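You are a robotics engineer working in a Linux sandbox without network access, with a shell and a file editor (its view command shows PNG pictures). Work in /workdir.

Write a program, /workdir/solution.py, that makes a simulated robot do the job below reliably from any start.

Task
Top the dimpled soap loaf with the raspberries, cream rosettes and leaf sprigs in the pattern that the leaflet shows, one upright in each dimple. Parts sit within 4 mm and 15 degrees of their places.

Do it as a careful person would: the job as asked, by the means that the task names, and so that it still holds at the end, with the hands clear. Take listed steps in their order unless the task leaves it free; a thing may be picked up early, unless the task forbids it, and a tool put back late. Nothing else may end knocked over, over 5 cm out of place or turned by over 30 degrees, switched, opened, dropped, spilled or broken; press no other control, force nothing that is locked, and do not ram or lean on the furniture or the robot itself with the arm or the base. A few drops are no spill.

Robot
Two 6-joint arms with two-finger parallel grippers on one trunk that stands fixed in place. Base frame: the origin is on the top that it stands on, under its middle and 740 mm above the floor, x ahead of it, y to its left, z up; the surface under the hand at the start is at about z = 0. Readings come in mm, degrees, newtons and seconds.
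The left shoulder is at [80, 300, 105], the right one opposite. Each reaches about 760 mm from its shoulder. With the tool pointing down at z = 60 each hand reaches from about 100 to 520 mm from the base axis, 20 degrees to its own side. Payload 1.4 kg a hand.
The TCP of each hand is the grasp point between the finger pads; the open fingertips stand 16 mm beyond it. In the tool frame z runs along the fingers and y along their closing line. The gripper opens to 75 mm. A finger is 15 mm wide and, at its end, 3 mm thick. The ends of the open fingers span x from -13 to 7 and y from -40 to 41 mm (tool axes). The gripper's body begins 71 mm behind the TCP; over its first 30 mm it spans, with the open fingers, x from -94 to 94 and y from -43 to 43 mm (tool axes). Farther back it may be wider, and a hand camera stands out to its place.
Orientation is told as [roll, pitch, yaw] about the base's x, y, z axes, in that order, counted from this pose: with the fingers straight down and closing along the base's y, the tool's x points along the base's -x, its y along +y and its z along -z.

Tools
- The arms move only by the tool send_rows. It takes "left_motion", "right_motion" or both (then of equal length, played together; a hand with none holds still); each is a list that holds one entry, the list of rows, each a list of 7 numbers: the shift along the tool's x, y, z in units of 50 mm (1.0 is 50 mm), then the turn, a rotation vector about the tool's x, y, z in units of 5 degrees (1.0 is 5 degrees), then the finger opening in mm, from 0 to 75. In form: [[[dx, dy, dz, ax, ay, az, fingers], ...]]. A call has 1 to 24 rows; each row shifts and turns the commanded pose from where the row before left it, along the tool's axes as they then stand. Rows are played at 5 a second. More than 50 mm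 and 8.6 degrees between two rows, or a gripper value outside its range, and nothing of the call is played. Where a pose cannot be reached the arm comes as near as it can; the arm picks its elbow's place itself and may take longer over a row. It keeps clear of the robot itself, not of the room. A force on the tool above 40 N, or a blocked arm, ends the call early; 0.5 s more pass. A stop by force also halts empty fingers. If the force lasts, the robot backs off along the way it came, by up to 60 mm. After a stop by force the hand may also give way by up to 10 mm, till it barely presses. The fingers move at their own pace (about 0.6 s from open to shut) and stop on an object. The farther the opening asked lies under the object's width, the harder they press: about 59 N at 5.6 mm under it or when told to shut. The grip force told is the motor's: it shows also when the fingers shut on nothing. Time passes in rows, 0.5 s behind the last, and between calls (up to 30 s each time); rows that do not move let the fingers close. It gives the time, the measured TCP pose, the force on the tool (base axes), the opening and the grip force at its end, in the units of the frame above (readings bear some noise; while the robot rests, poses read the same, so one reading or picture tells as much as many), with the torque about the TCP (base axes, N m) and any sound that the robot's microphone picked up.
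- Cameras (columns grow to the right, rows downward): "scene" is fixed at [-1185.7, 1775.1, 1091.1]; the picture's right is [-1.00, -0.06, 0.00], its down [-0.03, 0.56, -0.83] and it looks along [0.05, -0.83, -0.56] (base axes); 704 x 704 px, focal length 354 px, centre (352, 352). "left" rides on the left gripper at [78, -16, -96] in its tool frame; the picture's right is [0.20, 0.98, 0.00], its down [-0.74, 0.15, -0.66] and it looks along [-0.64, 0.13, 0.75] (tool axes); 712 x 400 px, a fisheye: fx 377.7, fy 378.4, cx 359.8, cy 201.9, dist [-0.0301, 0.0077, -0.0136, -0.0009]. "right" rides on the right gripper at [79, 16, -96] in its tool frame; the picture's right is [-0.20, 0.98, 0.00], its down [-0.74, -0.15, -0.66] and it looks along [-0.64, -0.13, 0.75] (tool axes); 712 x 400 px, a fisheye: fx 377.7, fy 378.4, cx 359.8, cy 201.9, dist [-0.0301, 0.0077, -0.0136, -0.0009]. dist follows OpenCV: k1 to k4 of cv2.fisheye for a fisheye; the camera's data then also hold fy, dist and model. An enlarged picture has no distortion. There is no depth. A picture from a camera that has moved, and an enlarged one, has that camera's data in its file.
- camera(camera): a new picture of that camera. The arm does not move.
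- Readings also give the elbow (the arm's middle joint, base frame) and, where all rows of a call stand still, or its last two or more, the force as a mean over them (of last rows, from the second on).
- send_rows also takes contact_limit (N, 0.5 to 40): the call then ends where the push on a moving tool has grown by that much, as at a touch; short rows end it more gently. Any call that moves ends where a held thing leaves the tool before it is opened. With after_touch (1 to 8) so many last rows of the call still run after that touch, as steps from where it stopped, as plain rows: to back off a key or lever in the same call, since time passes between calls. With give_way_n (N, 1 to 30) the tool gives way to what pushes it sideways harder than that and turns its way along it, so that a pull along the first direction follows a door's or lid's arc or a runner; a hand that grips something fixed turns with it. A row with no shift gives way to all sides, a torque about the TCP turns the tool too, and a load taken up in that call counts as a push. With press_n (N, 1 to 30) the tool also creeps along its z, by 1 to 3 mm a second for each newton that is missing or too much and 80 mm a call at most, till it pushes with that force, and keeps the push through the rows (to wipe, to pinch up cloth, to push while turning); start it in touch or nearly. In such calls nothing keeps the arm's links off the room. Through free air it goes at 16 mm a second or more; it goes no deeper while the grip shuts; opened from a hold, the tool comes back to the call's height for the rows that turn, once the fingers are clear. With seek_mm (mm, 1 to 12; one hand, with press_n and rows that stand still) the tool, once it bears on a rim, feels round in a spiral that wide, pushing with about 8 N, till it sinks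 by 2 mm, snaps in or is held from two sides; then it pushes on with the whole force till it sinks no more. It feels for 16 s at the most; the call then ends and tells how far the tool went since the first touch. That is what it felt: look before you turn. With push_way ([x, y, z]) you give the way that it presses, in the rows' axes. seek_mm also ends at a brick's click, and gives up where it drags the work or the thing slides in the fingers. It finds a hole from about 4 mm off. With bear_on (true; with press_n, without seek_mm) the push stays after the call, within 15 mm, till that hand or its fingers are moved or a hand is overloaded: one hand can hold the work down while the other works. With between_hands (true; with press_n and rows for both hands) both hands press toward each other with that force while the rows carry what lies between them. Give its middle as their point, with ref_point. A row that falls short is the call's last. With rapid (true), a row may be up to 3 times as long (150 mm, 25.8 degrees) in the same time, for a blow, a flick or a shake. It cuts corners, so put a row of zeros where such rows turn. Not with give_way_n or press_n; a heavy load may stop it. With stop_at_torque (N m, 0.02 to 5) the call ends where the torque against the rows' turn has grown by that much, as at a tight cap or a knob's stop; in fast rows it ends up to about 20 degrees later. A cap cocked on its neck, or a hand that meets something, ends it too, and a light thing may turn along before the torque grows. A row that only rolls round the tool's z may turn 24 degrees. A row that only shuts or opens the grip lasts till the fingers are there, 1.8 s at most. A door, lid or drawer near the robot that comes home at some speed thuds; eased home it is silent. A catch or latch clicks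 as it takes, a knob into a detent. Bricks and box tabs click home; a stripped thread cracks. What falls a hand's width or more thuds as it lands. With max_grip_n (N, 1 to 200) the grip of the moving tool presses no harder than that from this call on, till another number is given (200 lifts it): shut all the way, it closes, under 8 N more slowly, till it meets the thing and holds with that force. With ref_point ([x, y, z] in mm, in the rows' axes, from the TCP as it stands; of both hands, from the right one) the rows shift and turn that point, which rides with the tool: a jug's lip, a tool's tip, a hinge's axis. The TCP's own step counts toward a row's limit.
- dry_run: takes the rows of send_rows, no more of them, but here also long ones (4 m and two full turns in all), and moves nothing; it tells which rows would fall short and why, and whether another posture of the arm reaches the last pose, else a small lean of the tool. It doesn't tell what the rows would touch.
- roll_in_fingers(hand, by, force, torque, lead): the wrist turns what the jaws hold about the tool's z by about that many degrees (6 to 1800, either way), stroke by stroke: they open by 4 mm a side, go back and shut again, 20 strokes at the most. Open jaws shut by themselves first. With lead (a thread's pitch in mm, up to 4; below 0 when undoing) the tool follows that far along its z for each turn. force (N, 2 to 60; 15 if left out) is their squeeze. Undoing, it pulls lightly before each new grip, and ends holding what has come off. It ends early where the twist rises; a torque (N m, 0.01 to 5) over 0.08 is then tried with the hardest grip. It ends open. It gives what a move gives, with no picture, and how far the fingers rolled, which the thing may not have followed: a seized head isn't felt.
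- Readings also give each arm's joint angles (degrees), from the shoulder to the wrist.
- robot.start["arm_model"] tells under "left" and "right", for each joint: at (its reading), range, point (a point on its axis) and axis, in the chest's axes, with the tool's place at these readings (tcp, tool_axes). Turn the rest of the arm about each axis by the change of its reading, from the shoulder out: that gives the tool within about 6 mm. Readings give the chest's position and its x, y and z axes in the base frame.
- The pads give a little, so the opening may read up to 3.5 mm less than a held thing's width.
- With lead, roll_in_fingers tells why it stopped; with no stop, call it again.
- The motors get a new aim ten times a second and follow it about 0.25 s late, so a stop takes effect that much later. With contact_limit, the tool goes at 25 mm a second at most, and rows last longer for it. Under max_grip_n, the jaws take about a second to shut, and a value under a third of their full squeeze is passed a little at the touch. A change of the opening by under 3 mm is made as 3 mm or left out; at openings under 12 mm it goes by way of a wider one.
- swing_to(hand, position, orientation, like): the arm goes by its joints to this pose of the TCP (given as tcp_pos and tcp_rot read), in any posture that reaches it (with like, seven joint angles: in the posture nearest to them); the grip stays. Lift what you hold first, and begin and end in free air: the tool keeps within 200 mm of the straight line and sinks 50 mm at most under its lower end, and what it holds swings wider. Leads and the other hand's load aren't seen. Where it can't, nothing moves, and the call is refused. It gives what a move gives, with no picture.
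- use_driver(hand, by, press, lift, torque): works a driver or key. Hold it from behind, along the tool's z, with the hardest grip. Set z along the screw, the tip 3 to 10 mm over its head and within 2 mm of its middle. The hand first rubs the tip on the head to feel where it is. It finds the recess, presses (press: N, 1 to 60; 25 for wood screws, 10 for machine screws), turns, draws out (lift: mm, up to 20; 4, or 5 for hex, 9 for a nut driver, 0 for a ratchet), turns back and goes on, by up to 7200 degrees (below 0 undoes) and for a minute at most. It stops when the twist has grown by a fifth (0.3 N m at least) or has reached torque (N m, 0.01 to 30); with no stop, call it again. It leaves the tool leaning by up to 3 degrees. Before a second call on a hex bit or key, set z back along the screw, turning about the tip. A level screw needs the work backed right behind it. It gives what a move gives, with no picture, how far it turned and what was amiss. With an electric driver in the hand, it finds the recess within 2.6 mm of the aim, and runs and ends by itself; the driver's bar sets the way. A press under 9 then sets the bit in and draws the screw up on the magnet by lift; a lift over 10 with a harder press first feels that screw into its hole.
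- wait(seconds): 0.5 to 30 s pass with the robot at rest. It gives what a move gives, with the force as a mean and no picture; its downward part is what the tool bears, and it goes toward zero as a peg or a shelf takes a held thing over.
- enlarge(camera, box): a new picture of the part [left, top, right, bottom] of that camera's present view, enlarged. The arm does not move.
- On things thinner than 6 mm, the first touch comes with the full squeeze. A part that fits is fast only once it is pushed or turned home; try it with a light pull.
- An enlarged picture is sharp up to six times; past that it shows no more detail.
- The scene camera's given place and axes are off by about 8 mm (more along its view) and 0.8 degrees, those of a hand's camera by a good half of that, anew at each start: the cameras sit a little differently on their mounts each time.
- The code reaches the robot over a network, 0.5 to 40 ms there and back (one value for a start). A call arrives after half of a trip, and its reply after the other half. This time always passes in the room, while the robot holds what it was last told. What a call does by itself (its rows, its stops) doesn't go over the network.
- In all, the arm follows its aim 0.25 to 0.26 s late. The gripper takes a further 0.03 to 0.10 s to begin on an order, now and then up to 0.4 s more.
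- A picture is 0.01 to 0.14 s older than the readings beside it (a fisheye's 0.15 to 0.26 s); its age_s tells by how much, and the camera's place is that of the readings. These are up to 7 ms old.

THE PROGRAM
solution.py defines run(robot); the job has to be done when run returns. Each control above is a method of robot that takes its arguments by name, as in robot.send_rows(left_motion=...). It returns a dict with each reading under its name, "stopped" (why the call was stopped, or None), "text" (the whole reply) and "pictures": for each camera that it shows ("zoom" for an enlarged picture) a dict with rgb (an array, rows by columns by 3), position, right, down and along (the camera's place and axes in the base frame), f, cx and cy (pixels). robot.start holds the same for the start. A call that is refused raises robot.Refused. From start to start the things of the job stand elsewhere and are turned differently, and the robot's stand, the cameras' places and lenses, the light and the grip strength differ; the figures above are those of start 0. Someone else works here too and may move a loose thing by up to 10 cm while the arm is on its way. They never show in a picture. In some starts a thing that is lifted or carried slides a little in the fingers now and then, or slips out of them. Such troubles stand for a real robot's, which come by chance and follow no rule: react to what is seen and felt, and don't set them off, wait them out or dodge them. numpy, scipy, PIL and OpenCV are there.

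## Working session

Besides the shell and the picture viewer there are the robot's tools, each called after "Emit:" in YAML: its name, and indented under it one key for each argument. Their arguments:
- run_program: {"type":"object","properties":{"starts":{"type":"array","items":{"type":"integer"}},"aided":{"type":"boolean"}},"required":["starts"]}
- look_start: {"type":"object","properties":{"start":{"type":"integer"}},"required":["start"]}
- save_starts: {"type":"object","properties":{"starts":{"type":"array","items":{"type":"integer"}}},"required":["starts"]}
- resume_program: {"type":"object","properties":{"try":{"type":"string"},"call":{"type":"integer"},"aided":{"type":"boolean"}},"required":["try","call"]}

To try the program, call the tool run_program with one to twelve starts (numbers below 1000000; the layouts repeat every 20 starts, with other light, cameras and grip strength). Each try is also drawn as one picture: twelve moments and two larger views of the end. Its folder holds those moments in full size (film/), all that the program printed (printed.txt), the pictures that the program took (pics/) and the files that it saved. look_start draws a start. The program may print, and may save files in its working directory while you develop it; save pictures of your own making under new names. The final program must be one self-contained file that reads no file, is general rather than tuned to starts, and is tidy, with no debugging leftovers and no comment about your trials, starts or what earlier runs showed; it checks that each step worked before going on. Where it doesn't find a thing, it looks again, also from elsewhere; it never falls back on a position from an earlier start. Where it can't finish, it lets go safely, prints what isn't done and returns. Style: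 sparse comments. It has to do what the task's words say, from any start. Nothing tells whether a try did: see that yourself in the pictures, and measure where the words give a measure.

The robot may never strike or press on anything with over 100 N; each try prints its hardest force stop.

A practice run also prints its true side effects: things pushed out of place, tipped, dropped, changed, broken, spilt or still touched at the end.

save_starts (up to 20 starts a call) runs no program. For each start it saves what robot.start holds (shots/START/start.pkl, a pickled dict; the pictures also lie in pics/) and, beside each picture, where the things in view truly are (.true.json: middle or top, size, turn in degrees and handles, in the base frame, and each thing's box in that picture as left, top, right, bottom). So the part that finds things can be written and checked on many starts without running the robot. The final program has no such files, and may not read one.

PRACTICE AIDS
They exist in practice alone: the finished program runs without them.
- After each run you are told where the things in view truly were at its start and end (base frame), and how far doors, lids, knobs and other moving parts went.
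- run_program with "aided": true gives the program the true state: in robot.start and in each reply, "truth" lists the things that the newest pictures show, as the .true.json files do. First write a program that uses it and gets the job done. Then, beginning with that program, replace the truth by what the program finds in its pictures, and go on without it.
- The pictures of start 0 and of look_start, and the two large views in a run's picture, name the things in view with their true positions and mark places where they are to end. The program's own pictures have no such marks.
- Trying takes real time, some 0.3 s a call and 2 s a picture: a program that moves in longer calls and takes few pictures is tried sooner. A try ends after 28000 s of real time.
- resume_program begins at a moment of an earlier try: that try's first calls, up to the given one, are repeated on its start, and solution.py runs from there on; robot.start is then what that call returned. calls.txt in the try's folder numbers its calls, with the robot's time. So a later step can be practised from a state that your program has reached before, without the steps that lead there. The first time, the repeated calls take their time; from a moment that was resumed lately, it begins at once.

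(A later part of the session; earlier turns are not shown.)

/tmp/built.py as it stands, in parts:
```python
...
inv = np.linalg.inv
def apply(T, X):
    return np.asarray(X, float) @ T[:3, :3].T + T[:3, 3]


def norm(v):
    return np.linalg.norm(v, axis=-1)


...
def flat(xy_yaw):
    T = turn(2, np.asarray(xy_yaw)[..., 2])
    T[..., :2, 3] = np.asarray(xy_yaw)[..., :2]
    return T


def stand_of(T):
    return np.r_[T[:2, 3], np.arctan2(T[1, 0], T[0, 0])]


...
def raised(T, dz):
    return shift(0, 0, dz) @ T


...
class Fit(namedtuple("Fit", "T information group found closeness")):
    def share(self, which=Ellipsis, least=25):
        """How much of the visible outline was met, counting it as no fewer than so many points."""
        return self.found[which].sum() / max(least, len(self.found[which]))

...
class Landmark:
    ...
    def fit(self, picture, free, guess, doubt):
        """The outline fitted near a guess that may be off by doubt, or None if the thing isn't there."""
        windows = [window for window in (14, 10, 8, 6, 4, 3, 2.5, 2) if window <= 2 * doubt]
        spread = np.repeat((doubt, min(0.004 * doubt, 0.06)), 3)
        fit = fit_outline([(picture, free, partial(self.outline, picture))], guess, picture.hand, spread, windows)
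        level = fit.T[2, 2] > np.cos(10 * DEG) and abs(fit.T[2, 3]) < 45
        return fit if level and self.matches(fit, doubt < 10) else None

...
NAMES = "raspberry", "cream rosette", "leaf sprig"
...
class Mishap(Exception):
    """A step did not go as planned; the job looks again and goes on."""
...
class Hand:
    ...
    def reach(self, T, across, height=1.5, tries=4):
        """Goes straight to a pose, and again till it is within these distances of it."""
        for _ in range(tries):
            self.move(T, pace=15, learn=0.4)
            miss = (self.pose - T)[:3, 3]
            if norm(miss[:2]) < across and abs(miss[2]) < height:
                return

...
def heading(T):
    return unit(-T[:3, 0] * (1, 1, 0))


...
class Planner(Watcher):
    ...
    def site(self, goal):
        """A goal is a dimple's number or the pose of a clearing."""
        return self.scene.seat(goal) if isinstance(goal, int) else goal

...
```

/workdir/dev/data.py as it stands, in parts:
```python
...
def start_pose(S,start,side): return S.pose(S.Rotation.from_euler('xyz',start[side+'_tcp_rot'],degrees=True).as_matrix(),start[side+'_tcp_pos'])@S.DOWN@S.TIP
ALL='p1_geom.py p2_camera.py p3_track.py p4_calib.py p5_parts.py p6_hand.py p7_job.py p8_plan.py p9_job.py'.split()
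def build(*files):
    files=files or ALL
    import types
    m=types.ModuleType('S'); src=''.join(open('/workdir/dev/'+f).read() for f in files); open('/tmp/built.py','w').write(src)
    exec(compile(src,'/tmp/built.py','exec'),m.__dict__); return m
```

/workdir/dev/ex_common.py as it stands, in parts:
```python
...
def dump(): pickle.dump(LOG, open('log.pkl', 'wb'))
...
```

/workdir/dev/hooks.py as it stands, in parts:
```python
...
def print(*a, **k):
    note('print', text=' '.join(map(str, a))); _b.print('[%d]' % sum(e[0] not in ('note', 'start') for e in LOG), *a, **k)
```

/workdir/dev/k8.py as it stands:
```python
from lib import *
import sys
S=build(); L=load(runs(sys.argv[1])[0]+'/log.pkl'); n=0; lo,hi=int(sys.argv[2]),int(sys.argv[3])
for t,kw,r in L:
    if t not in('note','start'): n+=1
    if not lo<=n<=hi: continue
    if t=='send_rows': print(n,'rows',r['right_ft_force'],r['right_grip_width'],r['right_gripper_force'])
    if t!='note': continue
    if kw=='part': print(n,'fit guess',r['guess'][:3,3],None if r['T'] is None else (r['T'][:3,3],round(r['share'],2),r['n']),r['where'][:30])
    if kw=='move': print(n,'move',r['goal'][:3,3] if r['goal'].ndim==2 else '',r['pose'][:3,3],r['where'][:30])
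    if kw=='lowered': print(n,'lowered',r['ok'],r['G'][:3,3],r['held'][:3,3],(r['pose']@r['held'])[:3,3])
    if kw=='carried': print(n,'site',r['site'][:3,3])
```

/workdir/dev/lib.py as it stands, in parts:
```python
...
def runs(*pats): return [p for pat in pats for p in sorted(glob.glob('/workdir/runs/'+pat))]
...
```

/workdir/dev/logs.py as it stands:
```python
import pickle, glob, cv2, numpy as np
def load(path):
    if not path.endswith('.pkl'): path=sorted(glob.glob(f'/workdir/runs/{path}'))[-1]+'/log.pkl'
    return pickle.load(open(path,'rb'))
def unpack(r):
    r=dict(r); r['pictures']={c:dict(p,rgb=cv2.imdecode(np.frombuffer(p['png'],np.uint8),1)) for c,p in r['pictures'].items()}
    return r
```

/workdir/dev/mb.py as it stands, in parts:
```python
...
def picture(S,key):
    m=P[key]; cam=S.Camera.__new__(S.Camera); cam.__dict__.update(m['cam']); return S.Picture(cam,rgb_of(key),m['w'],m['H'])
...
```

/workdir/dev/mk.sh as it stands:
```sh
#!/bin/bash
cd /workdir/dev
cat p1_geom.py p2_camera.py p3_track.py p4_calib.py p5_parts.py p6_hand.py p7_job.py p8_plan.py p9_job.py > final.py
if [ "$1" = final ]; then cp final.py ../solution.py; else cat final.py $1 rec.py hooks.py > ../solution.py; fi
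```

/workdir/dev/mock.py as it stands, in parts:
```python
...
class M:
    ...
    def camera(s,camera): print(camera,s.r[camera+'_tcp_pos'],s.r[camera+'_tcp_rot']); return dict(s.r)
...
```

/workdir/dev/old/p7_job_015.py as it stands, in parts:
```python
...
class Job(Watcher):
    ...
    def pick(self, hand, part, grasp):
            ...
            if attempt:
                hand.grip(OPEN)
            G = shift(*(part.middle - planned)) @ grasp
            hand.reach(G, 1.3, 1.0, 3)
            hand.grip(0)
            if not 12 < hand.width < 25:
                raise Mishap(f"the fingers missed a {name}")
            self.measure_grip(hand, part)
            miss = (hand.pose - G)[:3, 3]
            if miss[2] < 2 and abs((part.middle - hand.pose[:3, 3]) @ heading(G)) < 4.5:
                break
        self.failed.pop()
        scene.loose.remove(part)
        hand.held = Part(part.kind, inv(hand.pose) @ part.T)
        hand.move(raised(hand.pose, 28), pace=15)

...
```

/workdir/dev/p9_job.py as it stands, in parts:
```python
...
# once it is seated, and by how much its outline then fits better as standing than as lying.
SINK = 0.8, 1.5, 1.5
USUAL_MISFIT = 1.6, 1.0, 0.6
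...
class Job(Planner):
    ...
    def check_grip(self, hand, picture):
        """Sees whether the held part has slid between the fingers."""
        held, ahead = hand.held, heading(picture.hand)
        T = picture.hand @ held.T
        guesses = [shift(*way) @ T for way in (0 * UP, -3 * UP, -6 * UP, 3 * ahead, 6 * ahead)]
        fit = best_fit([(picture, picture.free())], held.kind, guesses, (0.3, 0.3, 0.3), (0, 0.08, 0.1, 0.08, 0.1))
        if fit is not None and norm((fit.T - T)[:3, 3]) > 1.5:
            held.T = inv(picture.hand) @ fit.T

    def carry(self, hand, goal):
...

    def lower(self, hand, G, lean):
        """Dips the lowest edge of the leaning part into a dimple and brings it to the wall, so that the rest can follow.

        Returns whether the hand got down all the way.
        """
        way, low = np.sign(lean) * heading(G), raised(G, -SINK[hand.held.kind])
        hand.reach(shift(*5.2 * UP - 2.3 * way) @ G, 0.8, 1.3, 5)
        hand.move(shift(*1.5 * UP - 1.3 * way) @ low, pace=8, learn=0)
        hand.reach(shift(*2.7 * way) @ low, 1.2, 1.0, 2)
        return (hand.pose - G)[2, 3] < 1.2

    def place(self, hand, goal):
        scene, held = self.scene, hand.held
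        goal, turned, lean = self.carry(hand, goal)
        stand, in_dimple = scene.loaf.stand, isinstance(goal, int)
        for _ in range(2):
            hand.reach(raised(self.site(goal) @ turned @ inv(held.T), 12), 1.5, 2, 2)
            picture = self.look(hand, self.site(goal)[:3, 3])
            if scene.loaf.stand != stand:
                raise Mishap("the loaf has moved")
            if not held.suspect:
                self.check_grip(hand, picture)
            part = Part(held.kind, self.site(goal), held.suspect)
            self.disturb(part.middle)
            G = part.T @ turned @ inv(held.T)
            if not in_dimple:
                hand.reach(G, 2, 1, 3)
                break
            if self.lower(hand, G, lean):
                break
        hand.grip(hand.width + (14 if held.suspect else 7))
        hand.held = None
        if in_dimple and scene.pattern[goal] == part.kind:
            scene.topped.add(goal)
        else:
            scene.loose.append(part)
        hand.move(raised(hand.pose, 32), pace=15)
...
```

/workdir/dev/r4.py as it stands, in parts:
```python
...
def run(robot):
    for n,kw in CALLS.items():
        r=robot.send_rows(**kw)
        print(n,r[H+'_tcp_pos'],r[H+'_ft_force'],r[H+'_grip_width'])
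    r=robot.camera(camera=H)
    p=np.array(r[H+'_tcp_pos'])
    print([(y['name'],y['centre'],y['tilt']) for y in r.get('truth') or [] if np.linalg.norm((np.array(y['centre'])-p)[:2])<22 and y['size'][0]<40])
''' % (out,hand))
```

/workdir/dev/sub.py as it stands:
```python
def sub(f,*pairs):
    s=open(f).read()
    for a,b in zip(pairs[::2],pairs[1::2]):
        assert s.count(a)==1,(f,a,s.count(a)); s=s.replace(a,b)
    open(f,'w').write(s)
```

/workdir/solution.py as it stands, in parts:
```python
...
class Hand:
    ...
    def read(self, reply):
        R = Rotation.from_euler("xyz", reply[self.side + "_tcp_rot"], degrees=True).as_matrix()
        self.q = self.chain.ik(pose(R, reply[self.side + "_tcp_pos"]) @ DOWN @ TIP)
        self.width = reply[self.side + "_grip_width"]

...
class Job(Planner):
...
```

```bash
cd /workdir/dev; cat > n12.py <<'E'
from lib import *
import pickle,sys
S=build()
for f in sys.argv[1:]:
  A=[c for c in pickle.load(open(f,'rb')) if 'tilt' in c and not c.get('forced')]
  for c in A:
    c['dz']=(c['pose']-c['G'])[2,3]; c['d']=(c['pose']-c['G'])[:3,3]@S.heading(c['G'])*np.sign(c['lean'])
  for s in(1,-1):
    B=[c for c in A if np.sign(c['lean'])==s]
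    print(f,s,len(B),'perched',sum(c['tilt']>3 for c in B),*['%s %.1f+-%.1f'%(n,np.mean([c[n] for c in B]),np.std([c[n] for c in B])) for n in('dz','d')],'suspicious',sum(c['dz']-c['d']>0.3 for c in B),'of them perched',sum(c['dz']-c['d']>0.3 and c['tilt']>3 for c in B))
E
python n12.py /tmp/pa.pkl /tmp/pb.pkl /tmp/pc.pkl /tmp/pd.pkl; python k8.py 034_start134 272 279;  python k8.py 034_start135 268 275; python k8.py 034_start151 486 496
```

```text
/tmp/pa.pkl 1 122 perched 3 dz 0.5+-0.7 d 1.2+-1.1 suspicious 28 of them perched 1
/tmp/pa.pkl -1 306 perched 7 dz 0.3+-0.7 d 1.6+-0.7 suspicious 20 of them perched 4
/tmp/pb.pkl 1 103 perched 3 dz 0.4+-0.6 d 1.3+-1.0 suspicious 14 of them perched 0
/tmp/pb.pkl -1 322 perched 3 dz 0.3+-0.7 d 1.6+-0.7 suspicious 16 of them perched 0
/tmp/pc.pkl 1 42 perched 1 dz 0.2+-0.7 d 1.3+-0.9 suspicious 6 of them perched 1
/tmp/pc.pkl -1 168 perched 1 dz 0.1+-0.7 d 1.5+-0.5 suspicious 8 of them perched 1
/tmp/pd.pkl 1 43 perched 0 dz -0.4+-0.6 d 1.3+-0.8 suspicious 1 of them perched 0
/tmp/pd.pkl -1 174 perched 5 dz -0.2+-0.8 d 1.1+-0.8 suspicious 25 of them perched 4
272 fit guess [ 234.4  170.6   87.5] (array([ 234.4,  170.6,   87.6]), np.float64(0.84), 44) best_fit<check_grip<place<adva
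272 fit guess [ 234.4  170.6   84.5] (array([ 234.3,  170.6,   84.5]), np.float64(0.52), 50) best_fit<check_grip<place<adva
272 fit guess [ 234.4  170.6   81.5] (array([ 234.4,  170.6,   81.5]), np.float64(0.45), 55) best_fit<check_grip<place<adva
272 fit guess [ 235.9  173.2   87.5] (array([ 235.9,  173.1,   87.4]), np.float64(0.81), 43) best_fit<check_grip<place<adva
272 fit guess [ 237.4  175.8   87.5] (array([ 237.4,  175.7,   87.3]), np.float64(0.67), 42) best_fit<check_grip<place<adva
273 rows [-0.6, -2.6, -0.4] 19.4 6.4
273 move [ 234.1  171.3   86.4] [ 233.9  170.8   83.2] reach<lower<place<advance
274 rows [1.9, 7.0, 0.9] 19.4 6.1
274 move [ 234.1  171.3   86.4] [ 234.3  170.9   87.6] reach<lower<place<advance
275 rows [0.7, 1.9, 2.9] 19.4 5.7
275 move [ 233.6  170.4   81.2] [ 233.5  170.2   81.9] lower<place<advance
276 rows [2.1, 1.4, 1.9] 19.4 5.8
276 move [ 231.6  166.9   79.7] [ 233.4  169.0   82.2] reach<lower<place<advance
277 rows [0.3, 2.2, 1.6] 19.4 6.0
277 move [ 231.6  166.9   79.7] [ 233.1  168.9   82.0] reach<lower<place<advance
277 lowered True [ 233.0  169.3   81.2] [ 3.0 -1.2  5.1] [ 234.2  168.3   76.1]
278 rows [0.7, 0.8, 0.8] 26.4 0.1
279 rows [-0.4, -2.5, -1.7] 26.4 0.1
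279 move [ 232.8  168.0  113.4] [ 232.1  165.9  109.4] place<advance
268 rows [0.2, 1.3, -0.1] 25.7 0.1
268 move [ 278.2   62.8   91.2] [ 277.3   62.4   91.3] reach<place<advance
269 fit guess [ 278.0   61.8   88.1] (array([ 278.0,   61.8,   88.1]), np.float64(0.89), 38) best_fit<check_grip<place<adva
269 fit guess [ 278.0   61.8   85.1] (array([ 278.0,   61.6,   85.2]), np.float64(0.67), 43) best_fit<check_grip<place<adva
269 fit guess [ 278.0   61.8   82.1] (array([ 277.9,   61.8,   82.0]), np.float64(0.35), 48) best_fit<check_grip<place<adva
269 fit guess [ 280.0   59.6   88.1] (array([ 279.9,   59.6,   88.0]), np.float64(0.38), 37) best_fit<check_grip<place<adva
269 fit guess [ 282.0   57.4   88.1] (array([ 282.0,   57.4,   88.1]), np.float64(0.18), 38) best_fit<check_grip<place<adva
270 rows [-0.2, 0.4, -0.4] 25.7 0.1
270 move [ 279.7   61.1   84.4] [ 279.4   60.8   84.3] reach<lower<place<advance
271 rows [-0.1, 0.1, 0.0] 25.7 0.1
271 move [ 279.0   61.9   79.9] [ 278.8   62.0   81.9] lower<place<advance
272 rows [0.4, -0.5, -0.5] 25.7 0.1
272 move [ 276.3   64.8   78.4] [ 278.2   62.7   81.5] reach<lower<place<advance
273 rows [0.7, -0.3, -0.5] 25.7 0.1
273 move [ 276.3   64.8   78.4] [ 278.2   63.3   80.4] reach<lower<place<advance
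273 lowered True [ 278.2   62.8   79.2] [-0.2  0.0  4.0] [ 278.9   62.6   76.5]
274 rows [-0.3, 0.2, 0.2] 25.7 0.1
275 rows [0.0, -0.4, 0.0] 25.7 0.1
275 move [ 279.0   64.1  112.4] [ 278.7   64.9  110.9] place<advance
486 rows [0.6, 0.6, -0.5] 19.8 6.7
486 move [ 358.0 -300.2   36.6] [ 358.7 -299.9   35.4] pick<advance
487 rows [2.6, 2.1, 0.6] 19.0 2.4
487 move  [223.3 -53.8 120.0] travel<carry<place<advance
488 site [225.3 -53.3  73.0]
489 rows [0.3, 0.6, 1.1] 19.0 2.7
489 move [224.5 -54.5  91.7] [224.1 -55.7  91.1] reach<place<advance
490 fit guess [225.2 -54.6  86.7] (array([225.2, -54.6,  86.7]), np.float64(0.43), 35) best_fit<check_grip<place<adva
490 fit guess [225.2 -54.6  83.7] (array([225.2, -54.6,  83.6]), np.float64(0.26), 38) best_fit<check_grip<place<adva
490 fit guess [225.2 -54.6  80.7] (array([225.2, -54.8,  80.5]), np.float64(0.93), 43) best_fit<check_grip<place<adva
490 fit guess [226.9 -52.1  86.7] (array([226.9, -52.1,  86.7]), np.float64(0.22), 36) best_fit<check_grip<place<adva
490 fit guess [228.5 -49.6  86.7] (array([228.5, -49.6,  86.7]), np.float64(0.19), 37) best_fit<check_grip<place<adva
491 rows [-0.3, -0.8, -0.8] 19.0 2.0
491 move [225.8 -52.4  91.1] [225.6 -53.0  90.2] reach<lower<place<advance
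492 rows [1.0, 0.9, 0.6] 19.0 2.4
492 move [225.3 -53.3  85.9] [225.3 -53.3  85.1] lower<place<advance
493 rows [2.1, 1.1, -0.4] 19.0 2.6
493 move [223.0 -56.6  84.4] [223.6 -55.9  84.2] reach<lower<place<advance
493 lowered True [224.5 -54.3  85.9] [ 0.6 -0.1 10.7] [224.3 -54.9  73.7]
494 rows [0.4, 0.4, 0.2] 26.0 0.1
495 rows [-0.6, -0.9, 0.5] 26.0 0.0
495 move [223.5 -56.1 115.5] [223.3 -56.2 117.3] place<advance
496 fit guess [225.3 -53.3  73.0] (array([228.5, -49.9,  73.0]), np.float64(0.83), 87) locate<place<advance
```

```bash
cd /workdir/dev; python - <<'E'
from sub import sub
sub('r4.py', "    r=robot.camera(camera=H)\n    p=np.array(r[H+'_tcp_pos'])\n", "    p=np.array(r[H+'_tcp_pos'])\n    r=robot.camera(camera=H)\n")
sub('r4.py', "<22 and", "<30 and")
E
python r4.py 032_start120 276 280 278+:0,0,2.5 278+:0,0,0 278+:-0.5,0,-2.5
```

```text
(no output)
```

Emit:
resume_program:
  try: "032_start120"
  call: 275
  aided: true

```text
start 120: the program ran to its end; ended at 477 s after 9 calls; force stops 0; side effects: none; picture: runs/035_start120/film.png
truly, at the start (base frame, mm): dimpled soap loaf middle [247.0, -66.0, 44.0], turned 110.0 degrees; raspberry embed middle [322.0, 190.0, 14.0], turned -65.0 degrees; raspberry embed middle [272.0, 281.0, 14.0], turned 51.0 degrees; raspberry embed middle [272.0, 235.0, 14.0], turned 98.0 degrees; raspberry embed middle [272.0, 189.0, 14.0], turned 145.0 degrees; raspberry embed middle [318.0, 281.0, 14.0], turned -168.0 degrees; raspberry embed middle [318.0, 235.0, 14.0], turned -121.0 degrees; cream rosette middle [223.0, -299.0, 15.0], turned -90.0 degrees; cream rosette middle [223.0, -345.0, 15.0], turned -43.0 degrees; cream rosette middle [223.0, -391.0, 15.0], turned 4.0 degrees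; cream rosette middle [269.0, -299.0, 15.0], turned 51.0 degrees; cream rosette middle [269.0, -345.0, 15.0], turned 98.0 degrees; cream rosette middle [269.0, -391.0, 15.0], turned 145.0 degrees; leaf sprig middle [317.0, -336.0, 17.0], turned -143.0 degrees; leaf sprig middle [351.0, -400.0, 17.0], turned 8.0 degrees; leaf sprig middle [315.0, -391.0, 17.0], turned 4.0 degrees
truly, at the end (base frame, mm): dimpled soap loaf middle [247.0, -66.0, 44.0], turned 110.0 degrees; raspberry embed middle [204.0, 54.0, 83.0], turned -100.0 degrees; raspberry embed middle [294.0, -116.0, 83.0], turned -65.0 degrees; raspberry embed middle [292.0, -184.0, 83.0], turned -15.0 degrees; raspberry embed middle [245.0, -134.0, 83.0], turned -59.0 degrees; raspberry embed middle [261.0, -104.0, 83.0], turned 50.0 degrees; raspberry embed middle [201.0, -15.0, 83.0], turned 46.0 degrees; raspberry embed middle [233.0, -26.0, 83.0], turned 159.0 degrees; raspberry embed middle [250.0, 4.0, 83.0], turned -144.0 degrees; cream rosette middle [237.0, 43.0, 84.0], turned -9.0 degrees; cream rosette middle [223.0, -345.0, 15.0], turned -43.0 degrees; cream rosette middle [223.0, -391.0, 15.0], turned 4.0 degrees; cream rosette middle [269.0, -299.0, 15.0], turned 51.0 degrees; cream rosette middle [269.0, -345.0, 15.0], turned 98.0 degrees; cream rosette middle [269.0, -391.0, 15.0], turned 145.0 degrees; leaf sprig middle [317.0, -336.0, 17.0], turned -143.0 degrees
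276.0 [232.5, 44.8, 100.7] [0.5, 1.2, 2.3] 19.2
277.0 [231.0, 43.4, 100.5] [1.7, 5.1, 2.8] 19.2
278.0 [229.9, 43.9, 100.2] [1.2, 0.6, 1.6] 19.2
278.01 [230.0, 43.5, 100.2] [-0.6, 0.9, -0.6] 19.2
278.02 [230.0, 43.5, 100.2] [1.5, 0.6, -0.1] 19.2
278.03 [229.5, 43.7, 99.8] [0.0, 1.1, 1.5] 19.2
279.0 [230.0, 43.1, 100.0] [-0.3, 0.8, 1.3] 26.2
280.0 [228.4, 39.1, 128.1] [-0.5, -1.6, -0.4] 26.2
[('raspberry embed', [204.0, 54.0, 83.0], 0), ('cream rosette', [237.0, 43.0, 84.0], 0)]
```

```bash
cd /workdir/dev; python - <<'E'
from lib import *
import pickle
S=build()
for c in pickle.load(open('/tmp/grips.pkl','rb')):
    d=(S.inv(c['after'])-S.inv(c['before']))[:3,3]
    if S.norm(d)>0.1: print('RWL'[c['kind']],c['run'],c['n'],'est',np.round(d,1),'true z','%.1f'%c['true'][2] if 'true' in c else None,'w',c['w'],[float(round(s,2)) if s else None for s,n in c['fits']])
E
grep -n "def best_fit" -A12 p5_parts.py; grep -n "def fit_part" -A28 p5_parts.py
```

```text
L 034_start135 521 est [-0.1 -0.0  2.7] true z None w 18.7 [0.54, 0.87, 0.43, 0.27, 0.13]
L 034_start137 451 est [ 2.9 -0.0  0.5] true z 0.3 w 18.9 [None, 0.41, 0.36, 0.49, 0.22]
W 034_start138 354 est [ 3.0  0.0 -0.6] true z -0.1 w 19.7 [0.56, 0.36, 0.11, 0.81, 0.6]
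W 034_start139 442 est [-0.5  0.0  2.9] true z 0.3 w 20.3 [None, 0.61, 0.38, 0.41, 0.28]
R 034_start146 215 est [ 0.6  0.0  2.8] true z -0.2 w 20.0 [0.64, 0.78, 0.33, 0.41, 0.44]
L 034_start151 490 est [-1.2 -0.1  6.0] true z None w 19.0 [0.43, 0.26, 0.93, 0.22, 0.19]
L 032_start127 454 est [-0.5 -0.2  2.9] true z -0.9 w 19.3 [0.4, 0.9, 0.36, 0.35, 0.15]
L 032_start128 490 est [ 0.8  0.2  2.8] true z None w 18.9 [0.79, 0.87, 0.43, 0.46, 0.53]
L 023_start113 453 est [-0.4 -0.2  2.9] true z None w 18.9 [0.31, 0.92, 0.48, 0.41, 0.15]
R 023_start115 104 est [ 2.9 -0.1 -0.3] true z 0.1 w 19.8 [0.76, 0.44, 0.26, 0.84, 0.43]
R 023_start118 260 est [-0.4  0.0  2.9] true z -0.7 w 18.9 [0.61, 0.76, 0.3, 0.32, 0.34]
L 023_start119 492 est [-0.5  0.0  2.9] true z -1.2 w 19.4 [None, 0.37, 0.18, 0.3, 0.37]
R 023_start125 92 est [ 0.5  0.0  2.9] true z None w 20.0 [0.57, 0.82, 0.47, 0.28, 0.19]
R 023_start133 137 est [-0.4  0.0  2.9] true z -1.3 w 18.7 [0.61, 0.79, 0.36, 0.47, 0.26]
L 023_start133 527 est [-1.2 -0.2  6.0] true z None w 18.7 [0.29, 0.36, 0.88, 0.12, 0.22]
R 023_start165 98 est [ 0.6 -0.0  2.9] true z 0.2 w 19.0 [0.72, 0.79, 0.4, 0.37, 0.53]
77:def best_fit(views, kind, guesses, play, penalties):
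78-    """The closest of the fits from these guesses, or None."""
79-    fits = [fit_part(views, kind, guess, play) for guess in guesses]
80-    return fits[np.argmax(np.array([-1 if fit is None else fit.score() for fit in fits]) - penalties)]
81-
82-
83-def grain(picture, rings):
84-    """How much the brightness changes from point to point along these rings, at each place."""
85-    light = sample(picture.tone, picture.project(rings)) @ LIGHT
86-    return np.abs(light - np.roll(light, 1, 1)).mean(0)
87-
88-
89-def on_its_head(picture, kind, T):
57:def fit_part(views, kind, guess, play=(4, 4, 0.01), sway=1e-4, windows=(5, 4, 3, 2.5, 2.5)):
58-    """A part's outline fitted near a guess in these (picture, free) views, or None if none shows its colour there.
59-
60-    play and sway: how far the guess may be off along each axis, and in tilt.
61-    """
62-    spread = np.r_[play, sway, sway, 1e-4 if upright(guess) else 0.15]
63-    tones = [core_tone(*view, guess) for view in views]
64-    views = [(picture, free, partial(part_outline, picture, kind, tone))
65-             for (picture, free), tone in zip(views, tones) if could_be(kind, tone)]
66-    if views:
67-        return fit_outline(views, guess, shift(*apply(guess, 9 * UP)), spread, windows)
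68-    return None
69-
70-
71-def centre_on(view, kind, X, floor):
72-    """Roughly the middle of the part that a view shows near X."""
73-    fit = fit_part([view], kind, shift(*X[:2], floor), (6, 6, 0.01), windows=(8, 6, 4))
74-    return X if fit is None else apply(fit.T, 10 * UP)
75-
76-
77-def best_fit(views, kind, guesses, play, penalties):
78-    """The closest of the fits from these guesses, or None."""
79-    fits = [fit_part(views, kind, guess, play) for guess in guesses]
80-    return fits[np.argmax(np.array([-1 if fit is None else fit.score() for fit in fits]) - penalties)]
81-
82-
83-def grain(picture, rings):
84-    """How much the brightness changes from point to point along these rings, at each place."""
85-    light = sample(picture.tone, picture.project(rings)) @ LIGHT
```

```bash
cd /workdir/dev; cat > n13.py <<'E'
"""check_grip's verdicts against the truth, in the loaf's frame"""
from lib import *
import sys,pickle
S=build(); KIND={'rasp':0,'crea':1,'leaf':2}; MID=(10,11,13); out=[]
for path in runs(*sys.argv[1:]):
    L=load(path+'/log.pkl'); n=0; cur=None; loaf=None; ws=[]
    for t,kw,r in L:
        if t not in('note','start'): n+=1
        if t in('camera','start'):
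            truth=r.get('truth') or []
            for y in truth:
                if y['name'].startswith('dimpled'): loaf=y
        if t=='send_rows':
            side=[k for k in kw if k.endswith('motion')][0][:-7]; ws.append((r[side+'_grip_width'],r[side+'_gripper_force']))
        if t!='note': continue
        if kw=='place': ws=ws[-2:]
        if kw=='look' and r['held'] is not None and r['where'].startswith('look<place'):
            cur=dict(run=path[-12:],n=n,kind=r['held'][0],before=r['held'][1],truth=truth,ws=list(ws),loaf=loaf)
        if kw=='looked' and cur and 'hand' not in cur: cur['hand']=r['hand']; cur['mine']=r['scene']['loaf']
        if kw=='lowered' and cur:
            cur['after']=r['held']; out.append(cur); cur=None
    del L
for c in out:
    k=c['kind']; a,b=(S.apply(c['hand']@c[w],MID[k]*S.UP) for w in('before','after'))
    ty=c['loaf']['yaw']*S.DEG; ty+=np.pi*np.round((S.stand_of(c['mine'])[2]-ty)/np.pi); W=c['mine']@S.inv(S.flat((*c['loaf']['centre'][:2],ty)))
    P=[(S.apply(W,y['centre']),y) for y in c.pop('truth') if y['size'][0]<40 and KIND.get(y['name'][:4])==k]
    P=[p for p in P if S.norm(p[0]-a)<12]
    h=S.heading(c['hand']); A=np.array([h,np.cross(S.UP,h),S.UP]); c['est']=A@(b-a)
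    if P: p,y=min(P,key=lambda p:S.norm(p[0]-a)); c['true']=A@(p-a); c['tilt']=y['tilt']
pickle.dump(out,open('/tmp/grips2.pkl','wb'))
for k in range(3):
    B=[c for c in out if c['kind']==k]; C=np.array([c['true'] for c in B if 'true' in c])
    print('RWL'[k],len(B),len(C),np.median(C,0),C.std(0))
    for c in B:
        if S.norm(c['est'])>0.1 or 'true' in c and S.norm(c['true']-np.median(C,0))>3.2: print('  ',c['run'],c['n'],'true',c.get('true'),'est',c['est'],'tilt',c.get('tilt'),c['ws'][:4])
E
python n13.py '034*' '032*' '023*' | cut -c1-190 | head -50
```

```text
R 302 302 [ 0.2 -0.0 -0.5] [ 1.0  0.7  0.9]
   034_start132 176 true [-5.2 -0.5  3.8] est [ 0.0  0.0  0.0] tilt 10 [(19.5, 3.6), (19.5, 3.9), (19.5, 3.7), (19.5, 3.4)]
   034_start146 215 true [-0.1  0.4 -0.2] est [ 0.1  0.0 -2.9] tilt 10 [(20.0, 5.5), (20.0, 5.4), (20.0, 6.0), (20.0, 5.5)]
   023_start115 104 true [ 2.2 -0.5  0.1] est [ 2.9 -0.1 -0.2] tilt 10 [(19.8, 6.7), (19.8, 6.8), (19.8, 6.8), (19.8, 7.1)]
   023_start118 260 true [-2.4 -1.8 -0.7] est [ 0.1  0.0 -2.9] tilt 10 [(18.9, 6.5), (18.9, 5.9), (18.9, 6.7), (18.9, 6.3)]
   023_start125 92 true [-5.4  1.3  2.6] est [ 0.0  0.0 -3.0] tilt 10 [(20.0, 6.2), (20.0, 6.3), (20.0, 6.0), (20.0, 5.7)]
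   023_start125 138 true [-3.0  1.4  2.7] est [ 0.0  0.0  0.0] tilt 10 [(18.8, 5.1), (18.8, 5.0), (18.8, 4.8), (18.8, 4.9)]
   023_start133 137 true [-1.0  1.8 -1.3] est [ 0.1  0.1 -2.9] tilt 15 [(18.7, 4.9), (18.7, 5.2), (18.7, 4.1), (18.7, 4.0)]
   023_start145 129 true [-4.5  0.3  4.5] est [ 0.0  0.0  0.0] tilt 10 [(19.7, 5.7), (19.7, 6.4), (19.7, 6.2), (19.7, 6.3)]
   023_start165 98 true [-2.7  1.8  0.2] est [ 0.1  0.0 -2.9] tilt 10 [(19.0, 3.8), (19.0, 4.4), (19.0, 4.1), (19.0, 3.9)]
W 220 220 [ 0.3  0.1 -0.5] [ 0.8  0.6  0.7]
   034_start138 354 true [ 0.8 -0.6 -0.1] est [ 3.0  0.0  0.0] tilt 11 [(19.7, 6.6), (19.7, 6.4), (19.7, 6.5), (19.7, 7.0)]
   034_start139 442 true [ 0.4  0.9  0.3] est [ 0.0  0.0 -3.0] tilt 10 [(20.3, 5.4), (20.3, 5.6), (20.3, 5.3), (20.3, 4.9)]
   032_start124 283 true [ 2.3 -1.9  1.1] est [ 0.0  0.0  0.0] tilt 10 [(19.5, 7.6), (19.5, 7.3), (19.5, 7.6), (19.5, 7.5)]
L 183 52 [ 0.7 -0.2 -0.7] [ 1.0  0.6  0.7]
   034_start135 521 true None est [ 0.4 -0.0 -2.7] tilt None [(18.7, 7.1), (18.7, 6.8), (18.7, 6.7), (18.7, 6.9)]
   034_start137 451 true [-0.6 -0.2  0.3] est [ 3.0 -0.0 -0.0] tilt 10 [(18.9, 6.2), (18.9, 6.0), (18.9, 6.2), (18.9, 6.6)]
   034_start144 430 true [-2.8  0.6 -0.6] est [ 0.0  0.0  0.0] tilt 9 [(20.0, 6.5), (20.0, 6.0), (20.0, 6.7), (20.0, 6.4)]
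   034_start151 490 true None est [-0.2 -0.1 -6.1] tilt None [(19.8, 7.1), (19.8, 6.7), (19.0, 2.4), (19.0, 2.7)]
   032_start127 454 true [-1.9  0.1 -0.9] est [ 0.0 -0.2 -2.9] tilt 10 [(19.3, 6.5), (19.3, 7.0), (19.3, 6.1), (19.3, 6.3)]
   032_start128 490 true None est [ 0.3  0.2 -2.9] tilt None [(18.9, 5.7), (18.9, 5.4), (18.9, 5.8), (18.9, 5.9)]
   023_start113 453 true None est [ 0.1 -0.2 -2.9] tilt None [(19.3, 7.1), (19.3, 7.3), (19.3, 7.0), (18.9, 5.0)]
   023_start119 492 true [ 1.4 -0.6 -1.2] est [ 0.0  0.0 -3.0] tilt 10 [(19.4, 6.0), (19.4, 6.0), (19.4, 6.5), (19.4, 6.4)]
   023_start133 527 true None est [-0.2 -0.2 -6.1] tilt None [(19.9, 6.7), (19.9, 6.4), (18.7, 4.6), (18.7, 4.6)]
```

```bash
cd /workdir/dev; cp p9_job.py old/p9_job_034.py; python - <<'E'
from sub import sub
f='p9_job.py'
sub(f, 'SINK = 0.8, 1.5, 1.5', 'SINK = 0, 0, 1.5')
sub(f, '''        """Sees whether the held part has slid between the fingers."""''', '''        """Sees how far the held part has slid between the fingers."""''')
sub(f, '''        if fit is not None and norm((fit.T - T)[:3, 3]) > 1.5:
            held.T = inv(picture.hand) @ fit.T
''', '''        if fit is not None and fit.share() > 0.65 and norm((fit.T - T)[:3, 3]) > 1.5:
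            held.T = inv(picture.hand) @ fit.T
        return norm((picture.hand @ held.T - T)[:3, 3])
''')
sub(f, 'def lower(self, hand, G, lean):', 'def lower(self, hand, G, lean, sink):')
sub(f, 'Returns whether the hand got down all the way.', 'Returns whether the hand got there without being held up on the rim.')
sub(f, 'raised(G, -SINK[hand.held.kind])', 'raised(G, -sink)')
sub(f, '''        return (hand.pose - G)[2, 3] < 1.2
''', '''        miss = (hand.pose - G)[:3, 3]
        return miss[2] < min(1.8, miss @ way + 0.3)
''')
sub(f, '''        for _ in range(2):
            hand.reach(raised(self.site(goal)''', '''        for attempt in range(2):
            hand.reach(raised(self.site(goal)''')
sub(f, '''            if not held.suspect:
                self.check_grip(hand, picture)
''', '''            if not held.suspect and self.check_grip(hand, picture) > 4.5 and in_dimple:
                held.suspect = True
                raise Mishap(f"a {NAMES[held.kind]} has slid and needs a new grip")
''')
sub(f, 'if self.lower(hand, G, lean):', 'if self.lower(hand, G, lean, SINK[held.kind] - attempt):')
E
diff old/p9_job_034.py p9_job.py; cat ex9.py; grep -n "def examine" -A32 p7_job.py | head -70
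```

```text
7c7
< SINK = 0.8, 1.5, 1.5
---
> SINK = 0, 0, 1.5
88c88
<         """Sees whether the held part has slid between the fingers."""
---
>         """Sees how far the held part has slid between the fingers."""
93c93
<         if fit is not None and norm((fit.T - T)[:3, 3]) > 1.5:
---
>         if fit is not None and fit.share() > 0.65 and norm((fit.T - T)[:3, 3]) > 1.5:
94a95
>         return norm((picture.hand @ held.T - T)[:3, 3])
124c125
<     def lower(self, hand, G, lean):
---
>     def lower(self, hand, G, lean, sink):
127c128
<         Returns whether the hand got down all the way.
---
>         Returns whether the hand got there without being held up on the rim.
129c130
<         way, low = np.sign(lean) * heading(G), raised(G, -SINK[hand.held.kind])
---
>         way, low = np.sign(lean) * heading(G), raised(G, -sink)
133c134,135
<         return (hand.pose - G)[2, 3] < 1.2
---
>         miss = (hand.pose - G)[:3, 3]
>         return miss[2] < min(1.8, miss @ way + 0.3)
139c141
<         for _ in range(2):
---
>         for attempt in range(2):
144,145c146,148
<             if not held.suspect:
<                 self.check_grip(hand, picture)
---
>             if not held.suspect and self.check_grip(hand, picture) > 4.5 and in_dimple:
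>                 held.suspect = True
>                 raise Mishap(f"a {NAMES[held.kind]} has slid and needs a new grip")
152c155
<             if self.lower(hand, G, lean):
---
>             if self.lower(hand, G, lean, SINK[held.kind] - attempt):


# ---- experiment: lean-in with deliberate errors
_rng = np.random.default_rng(5)
_lower = Job.lower
def _wrong(self, hand, G, lean):
    e = _rng.choice([3, -3, 2, -2, 4, -4]); note('error', e=e)
    _lower(self, hand, shift(*np.sign(lean) * heading(G) * e) @ G, lean)
Job.lower = _wrong
319:    def examine(self, part):
320-        """Looks at a part from several sides to tell whether it stands or lies; forgets it if it isn't there."""
321-        scene, views, rows, scores = self.scene, [], [], np.zeros(2)
322-        for k in range(7):
323-            spots = part.middle + 12 * circle(8)
324-            hand, picture = self.survey(spots, np.ones(8), 170, side_view(k), at=part.middle)
325-            if self.quality(hand.camera, picture.free(scene.robot_bodies(hand)), picture.eye[None], spots, UP, 200).mean() > 0.3:
326-                views.append(self.view(picture, part.middle))
327-                rows.append(list(self.fit_attitudes(views[-1], part)))
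328-                scores = np.mean([[score for score, _ in row] for row in rows], 0)
329-            if len(rows) > 2 and (scores.max() < 0.2 or scores.max() > 0.4 and abs(scores[0] - scores[1:].max()) > 0.04):
330-                break
331-        part.suspect, part.examined = False, part.examined + 1
332-        if scores.max() > 0.3:
333-            weights, poses = zip(*(row[scores.argmax()] for row in rows))
334-            middle = np.average([apply(T, 10 * UP) for T in poses], 0, np.power(weights, 4))
335-            part.T = poses[np.argmax(weights)]
336-            part.T = shift(*middle - part.middle) @ part.T
337-            if part.kind == LEAF and not upright(part.T) and sum(leafiness(*view, T) for view, T in zip(views, poses)) < 0:
338-                centre = shift(*apply(part.T, 12 * UP))
339-                part.T = centre @ turn(2, np.pi) @ inv(centre) @ part.T
340-        if scores.max() <= 0.3 or any(norm(p.middle - part.middle) < 12 for p in scene.parts() if p is not part):
341-            self.forget(part)
342-
343:    def examine_suspects(self):
344-        for part in [p for p in self.scene.loose if p.suspect]:
345-            self.examine(part)
346-
347-    def find_parts(self, looks, near=None):
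348-        """Searches the table and the loaf, or what is near a point, till no part is missing."""
349-        spots, wanted = self.table_spots(12)
350-        spots[[self.scene.loaf.under(spot) for spot in spots], 2] = SOAP_Z + 10
351-        if near is not None:
352-            wanted = np.exp(-(norm((spots - near)[:, :2]) / 90) ** 2)
353-        for _ in range(looks):
354-            if self.missing():
355-                self.note_parts(*self.survey(spots, wanted, 320 if near is None else 240))
356-                self.examine_suspects()
357-        self.find_trays()
358-
359-    def find_trays(self):
360-        """Looks round the parts that seem to stand on a tray which isn't known to be there."""
361-        for tray in (tray for tray in self.scene.trays if tray.glimpse is not None):
362-            spots, wanted = tray.glimpse + 100 * circle(12), np.ones(12)
363-            for _ in range(6):
364-                if tray.glimpse is not None:
365-                    self.note_parts(*self.survey(spots, wanted, 260))
366-            tray.glimpse = None
```

```bash
cd /workdir/dev; cat > ex15.py <<'E'


# ---- experiment: one part is taken 6 mm higher than the job believes
_picks = [0, None]
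_approach, _pick = Job.approach, Job.pick
def _high(self, hand, part, grasp):
    G = _approach(self, hand, part, grasp)
    return raised(G, 6) if _picks[0] == _picks[1] else G
def _counted(self, hand, part, grasp, grip):
    if _picks[1] is None: _picks[1] = [3, 10, 15, 16, 17, 18, 19, 99][int(abs(self.hands[0].robot.start['left_tcp_pos'][0] * 10 + self.hands[0].robot.start['right_tcp_pos'][2] * 10)) % 8]
    _picks[0] += 1
    _pick(self, hand, part, grasp, grip)
    if _picks[0] == _picks[1]:
        print('taken high', NAMES[part.kind])
        hand.held.T = inv(hand.pose) @ raised(hand.pose @ hand.held.T, 6)
Job.approach, Job.pick = _high, _counted
E
./mk.sh ex15.py; python -c "import ast;ast.parse(open('../solution.py').read())"
```

```text
(no output)
```

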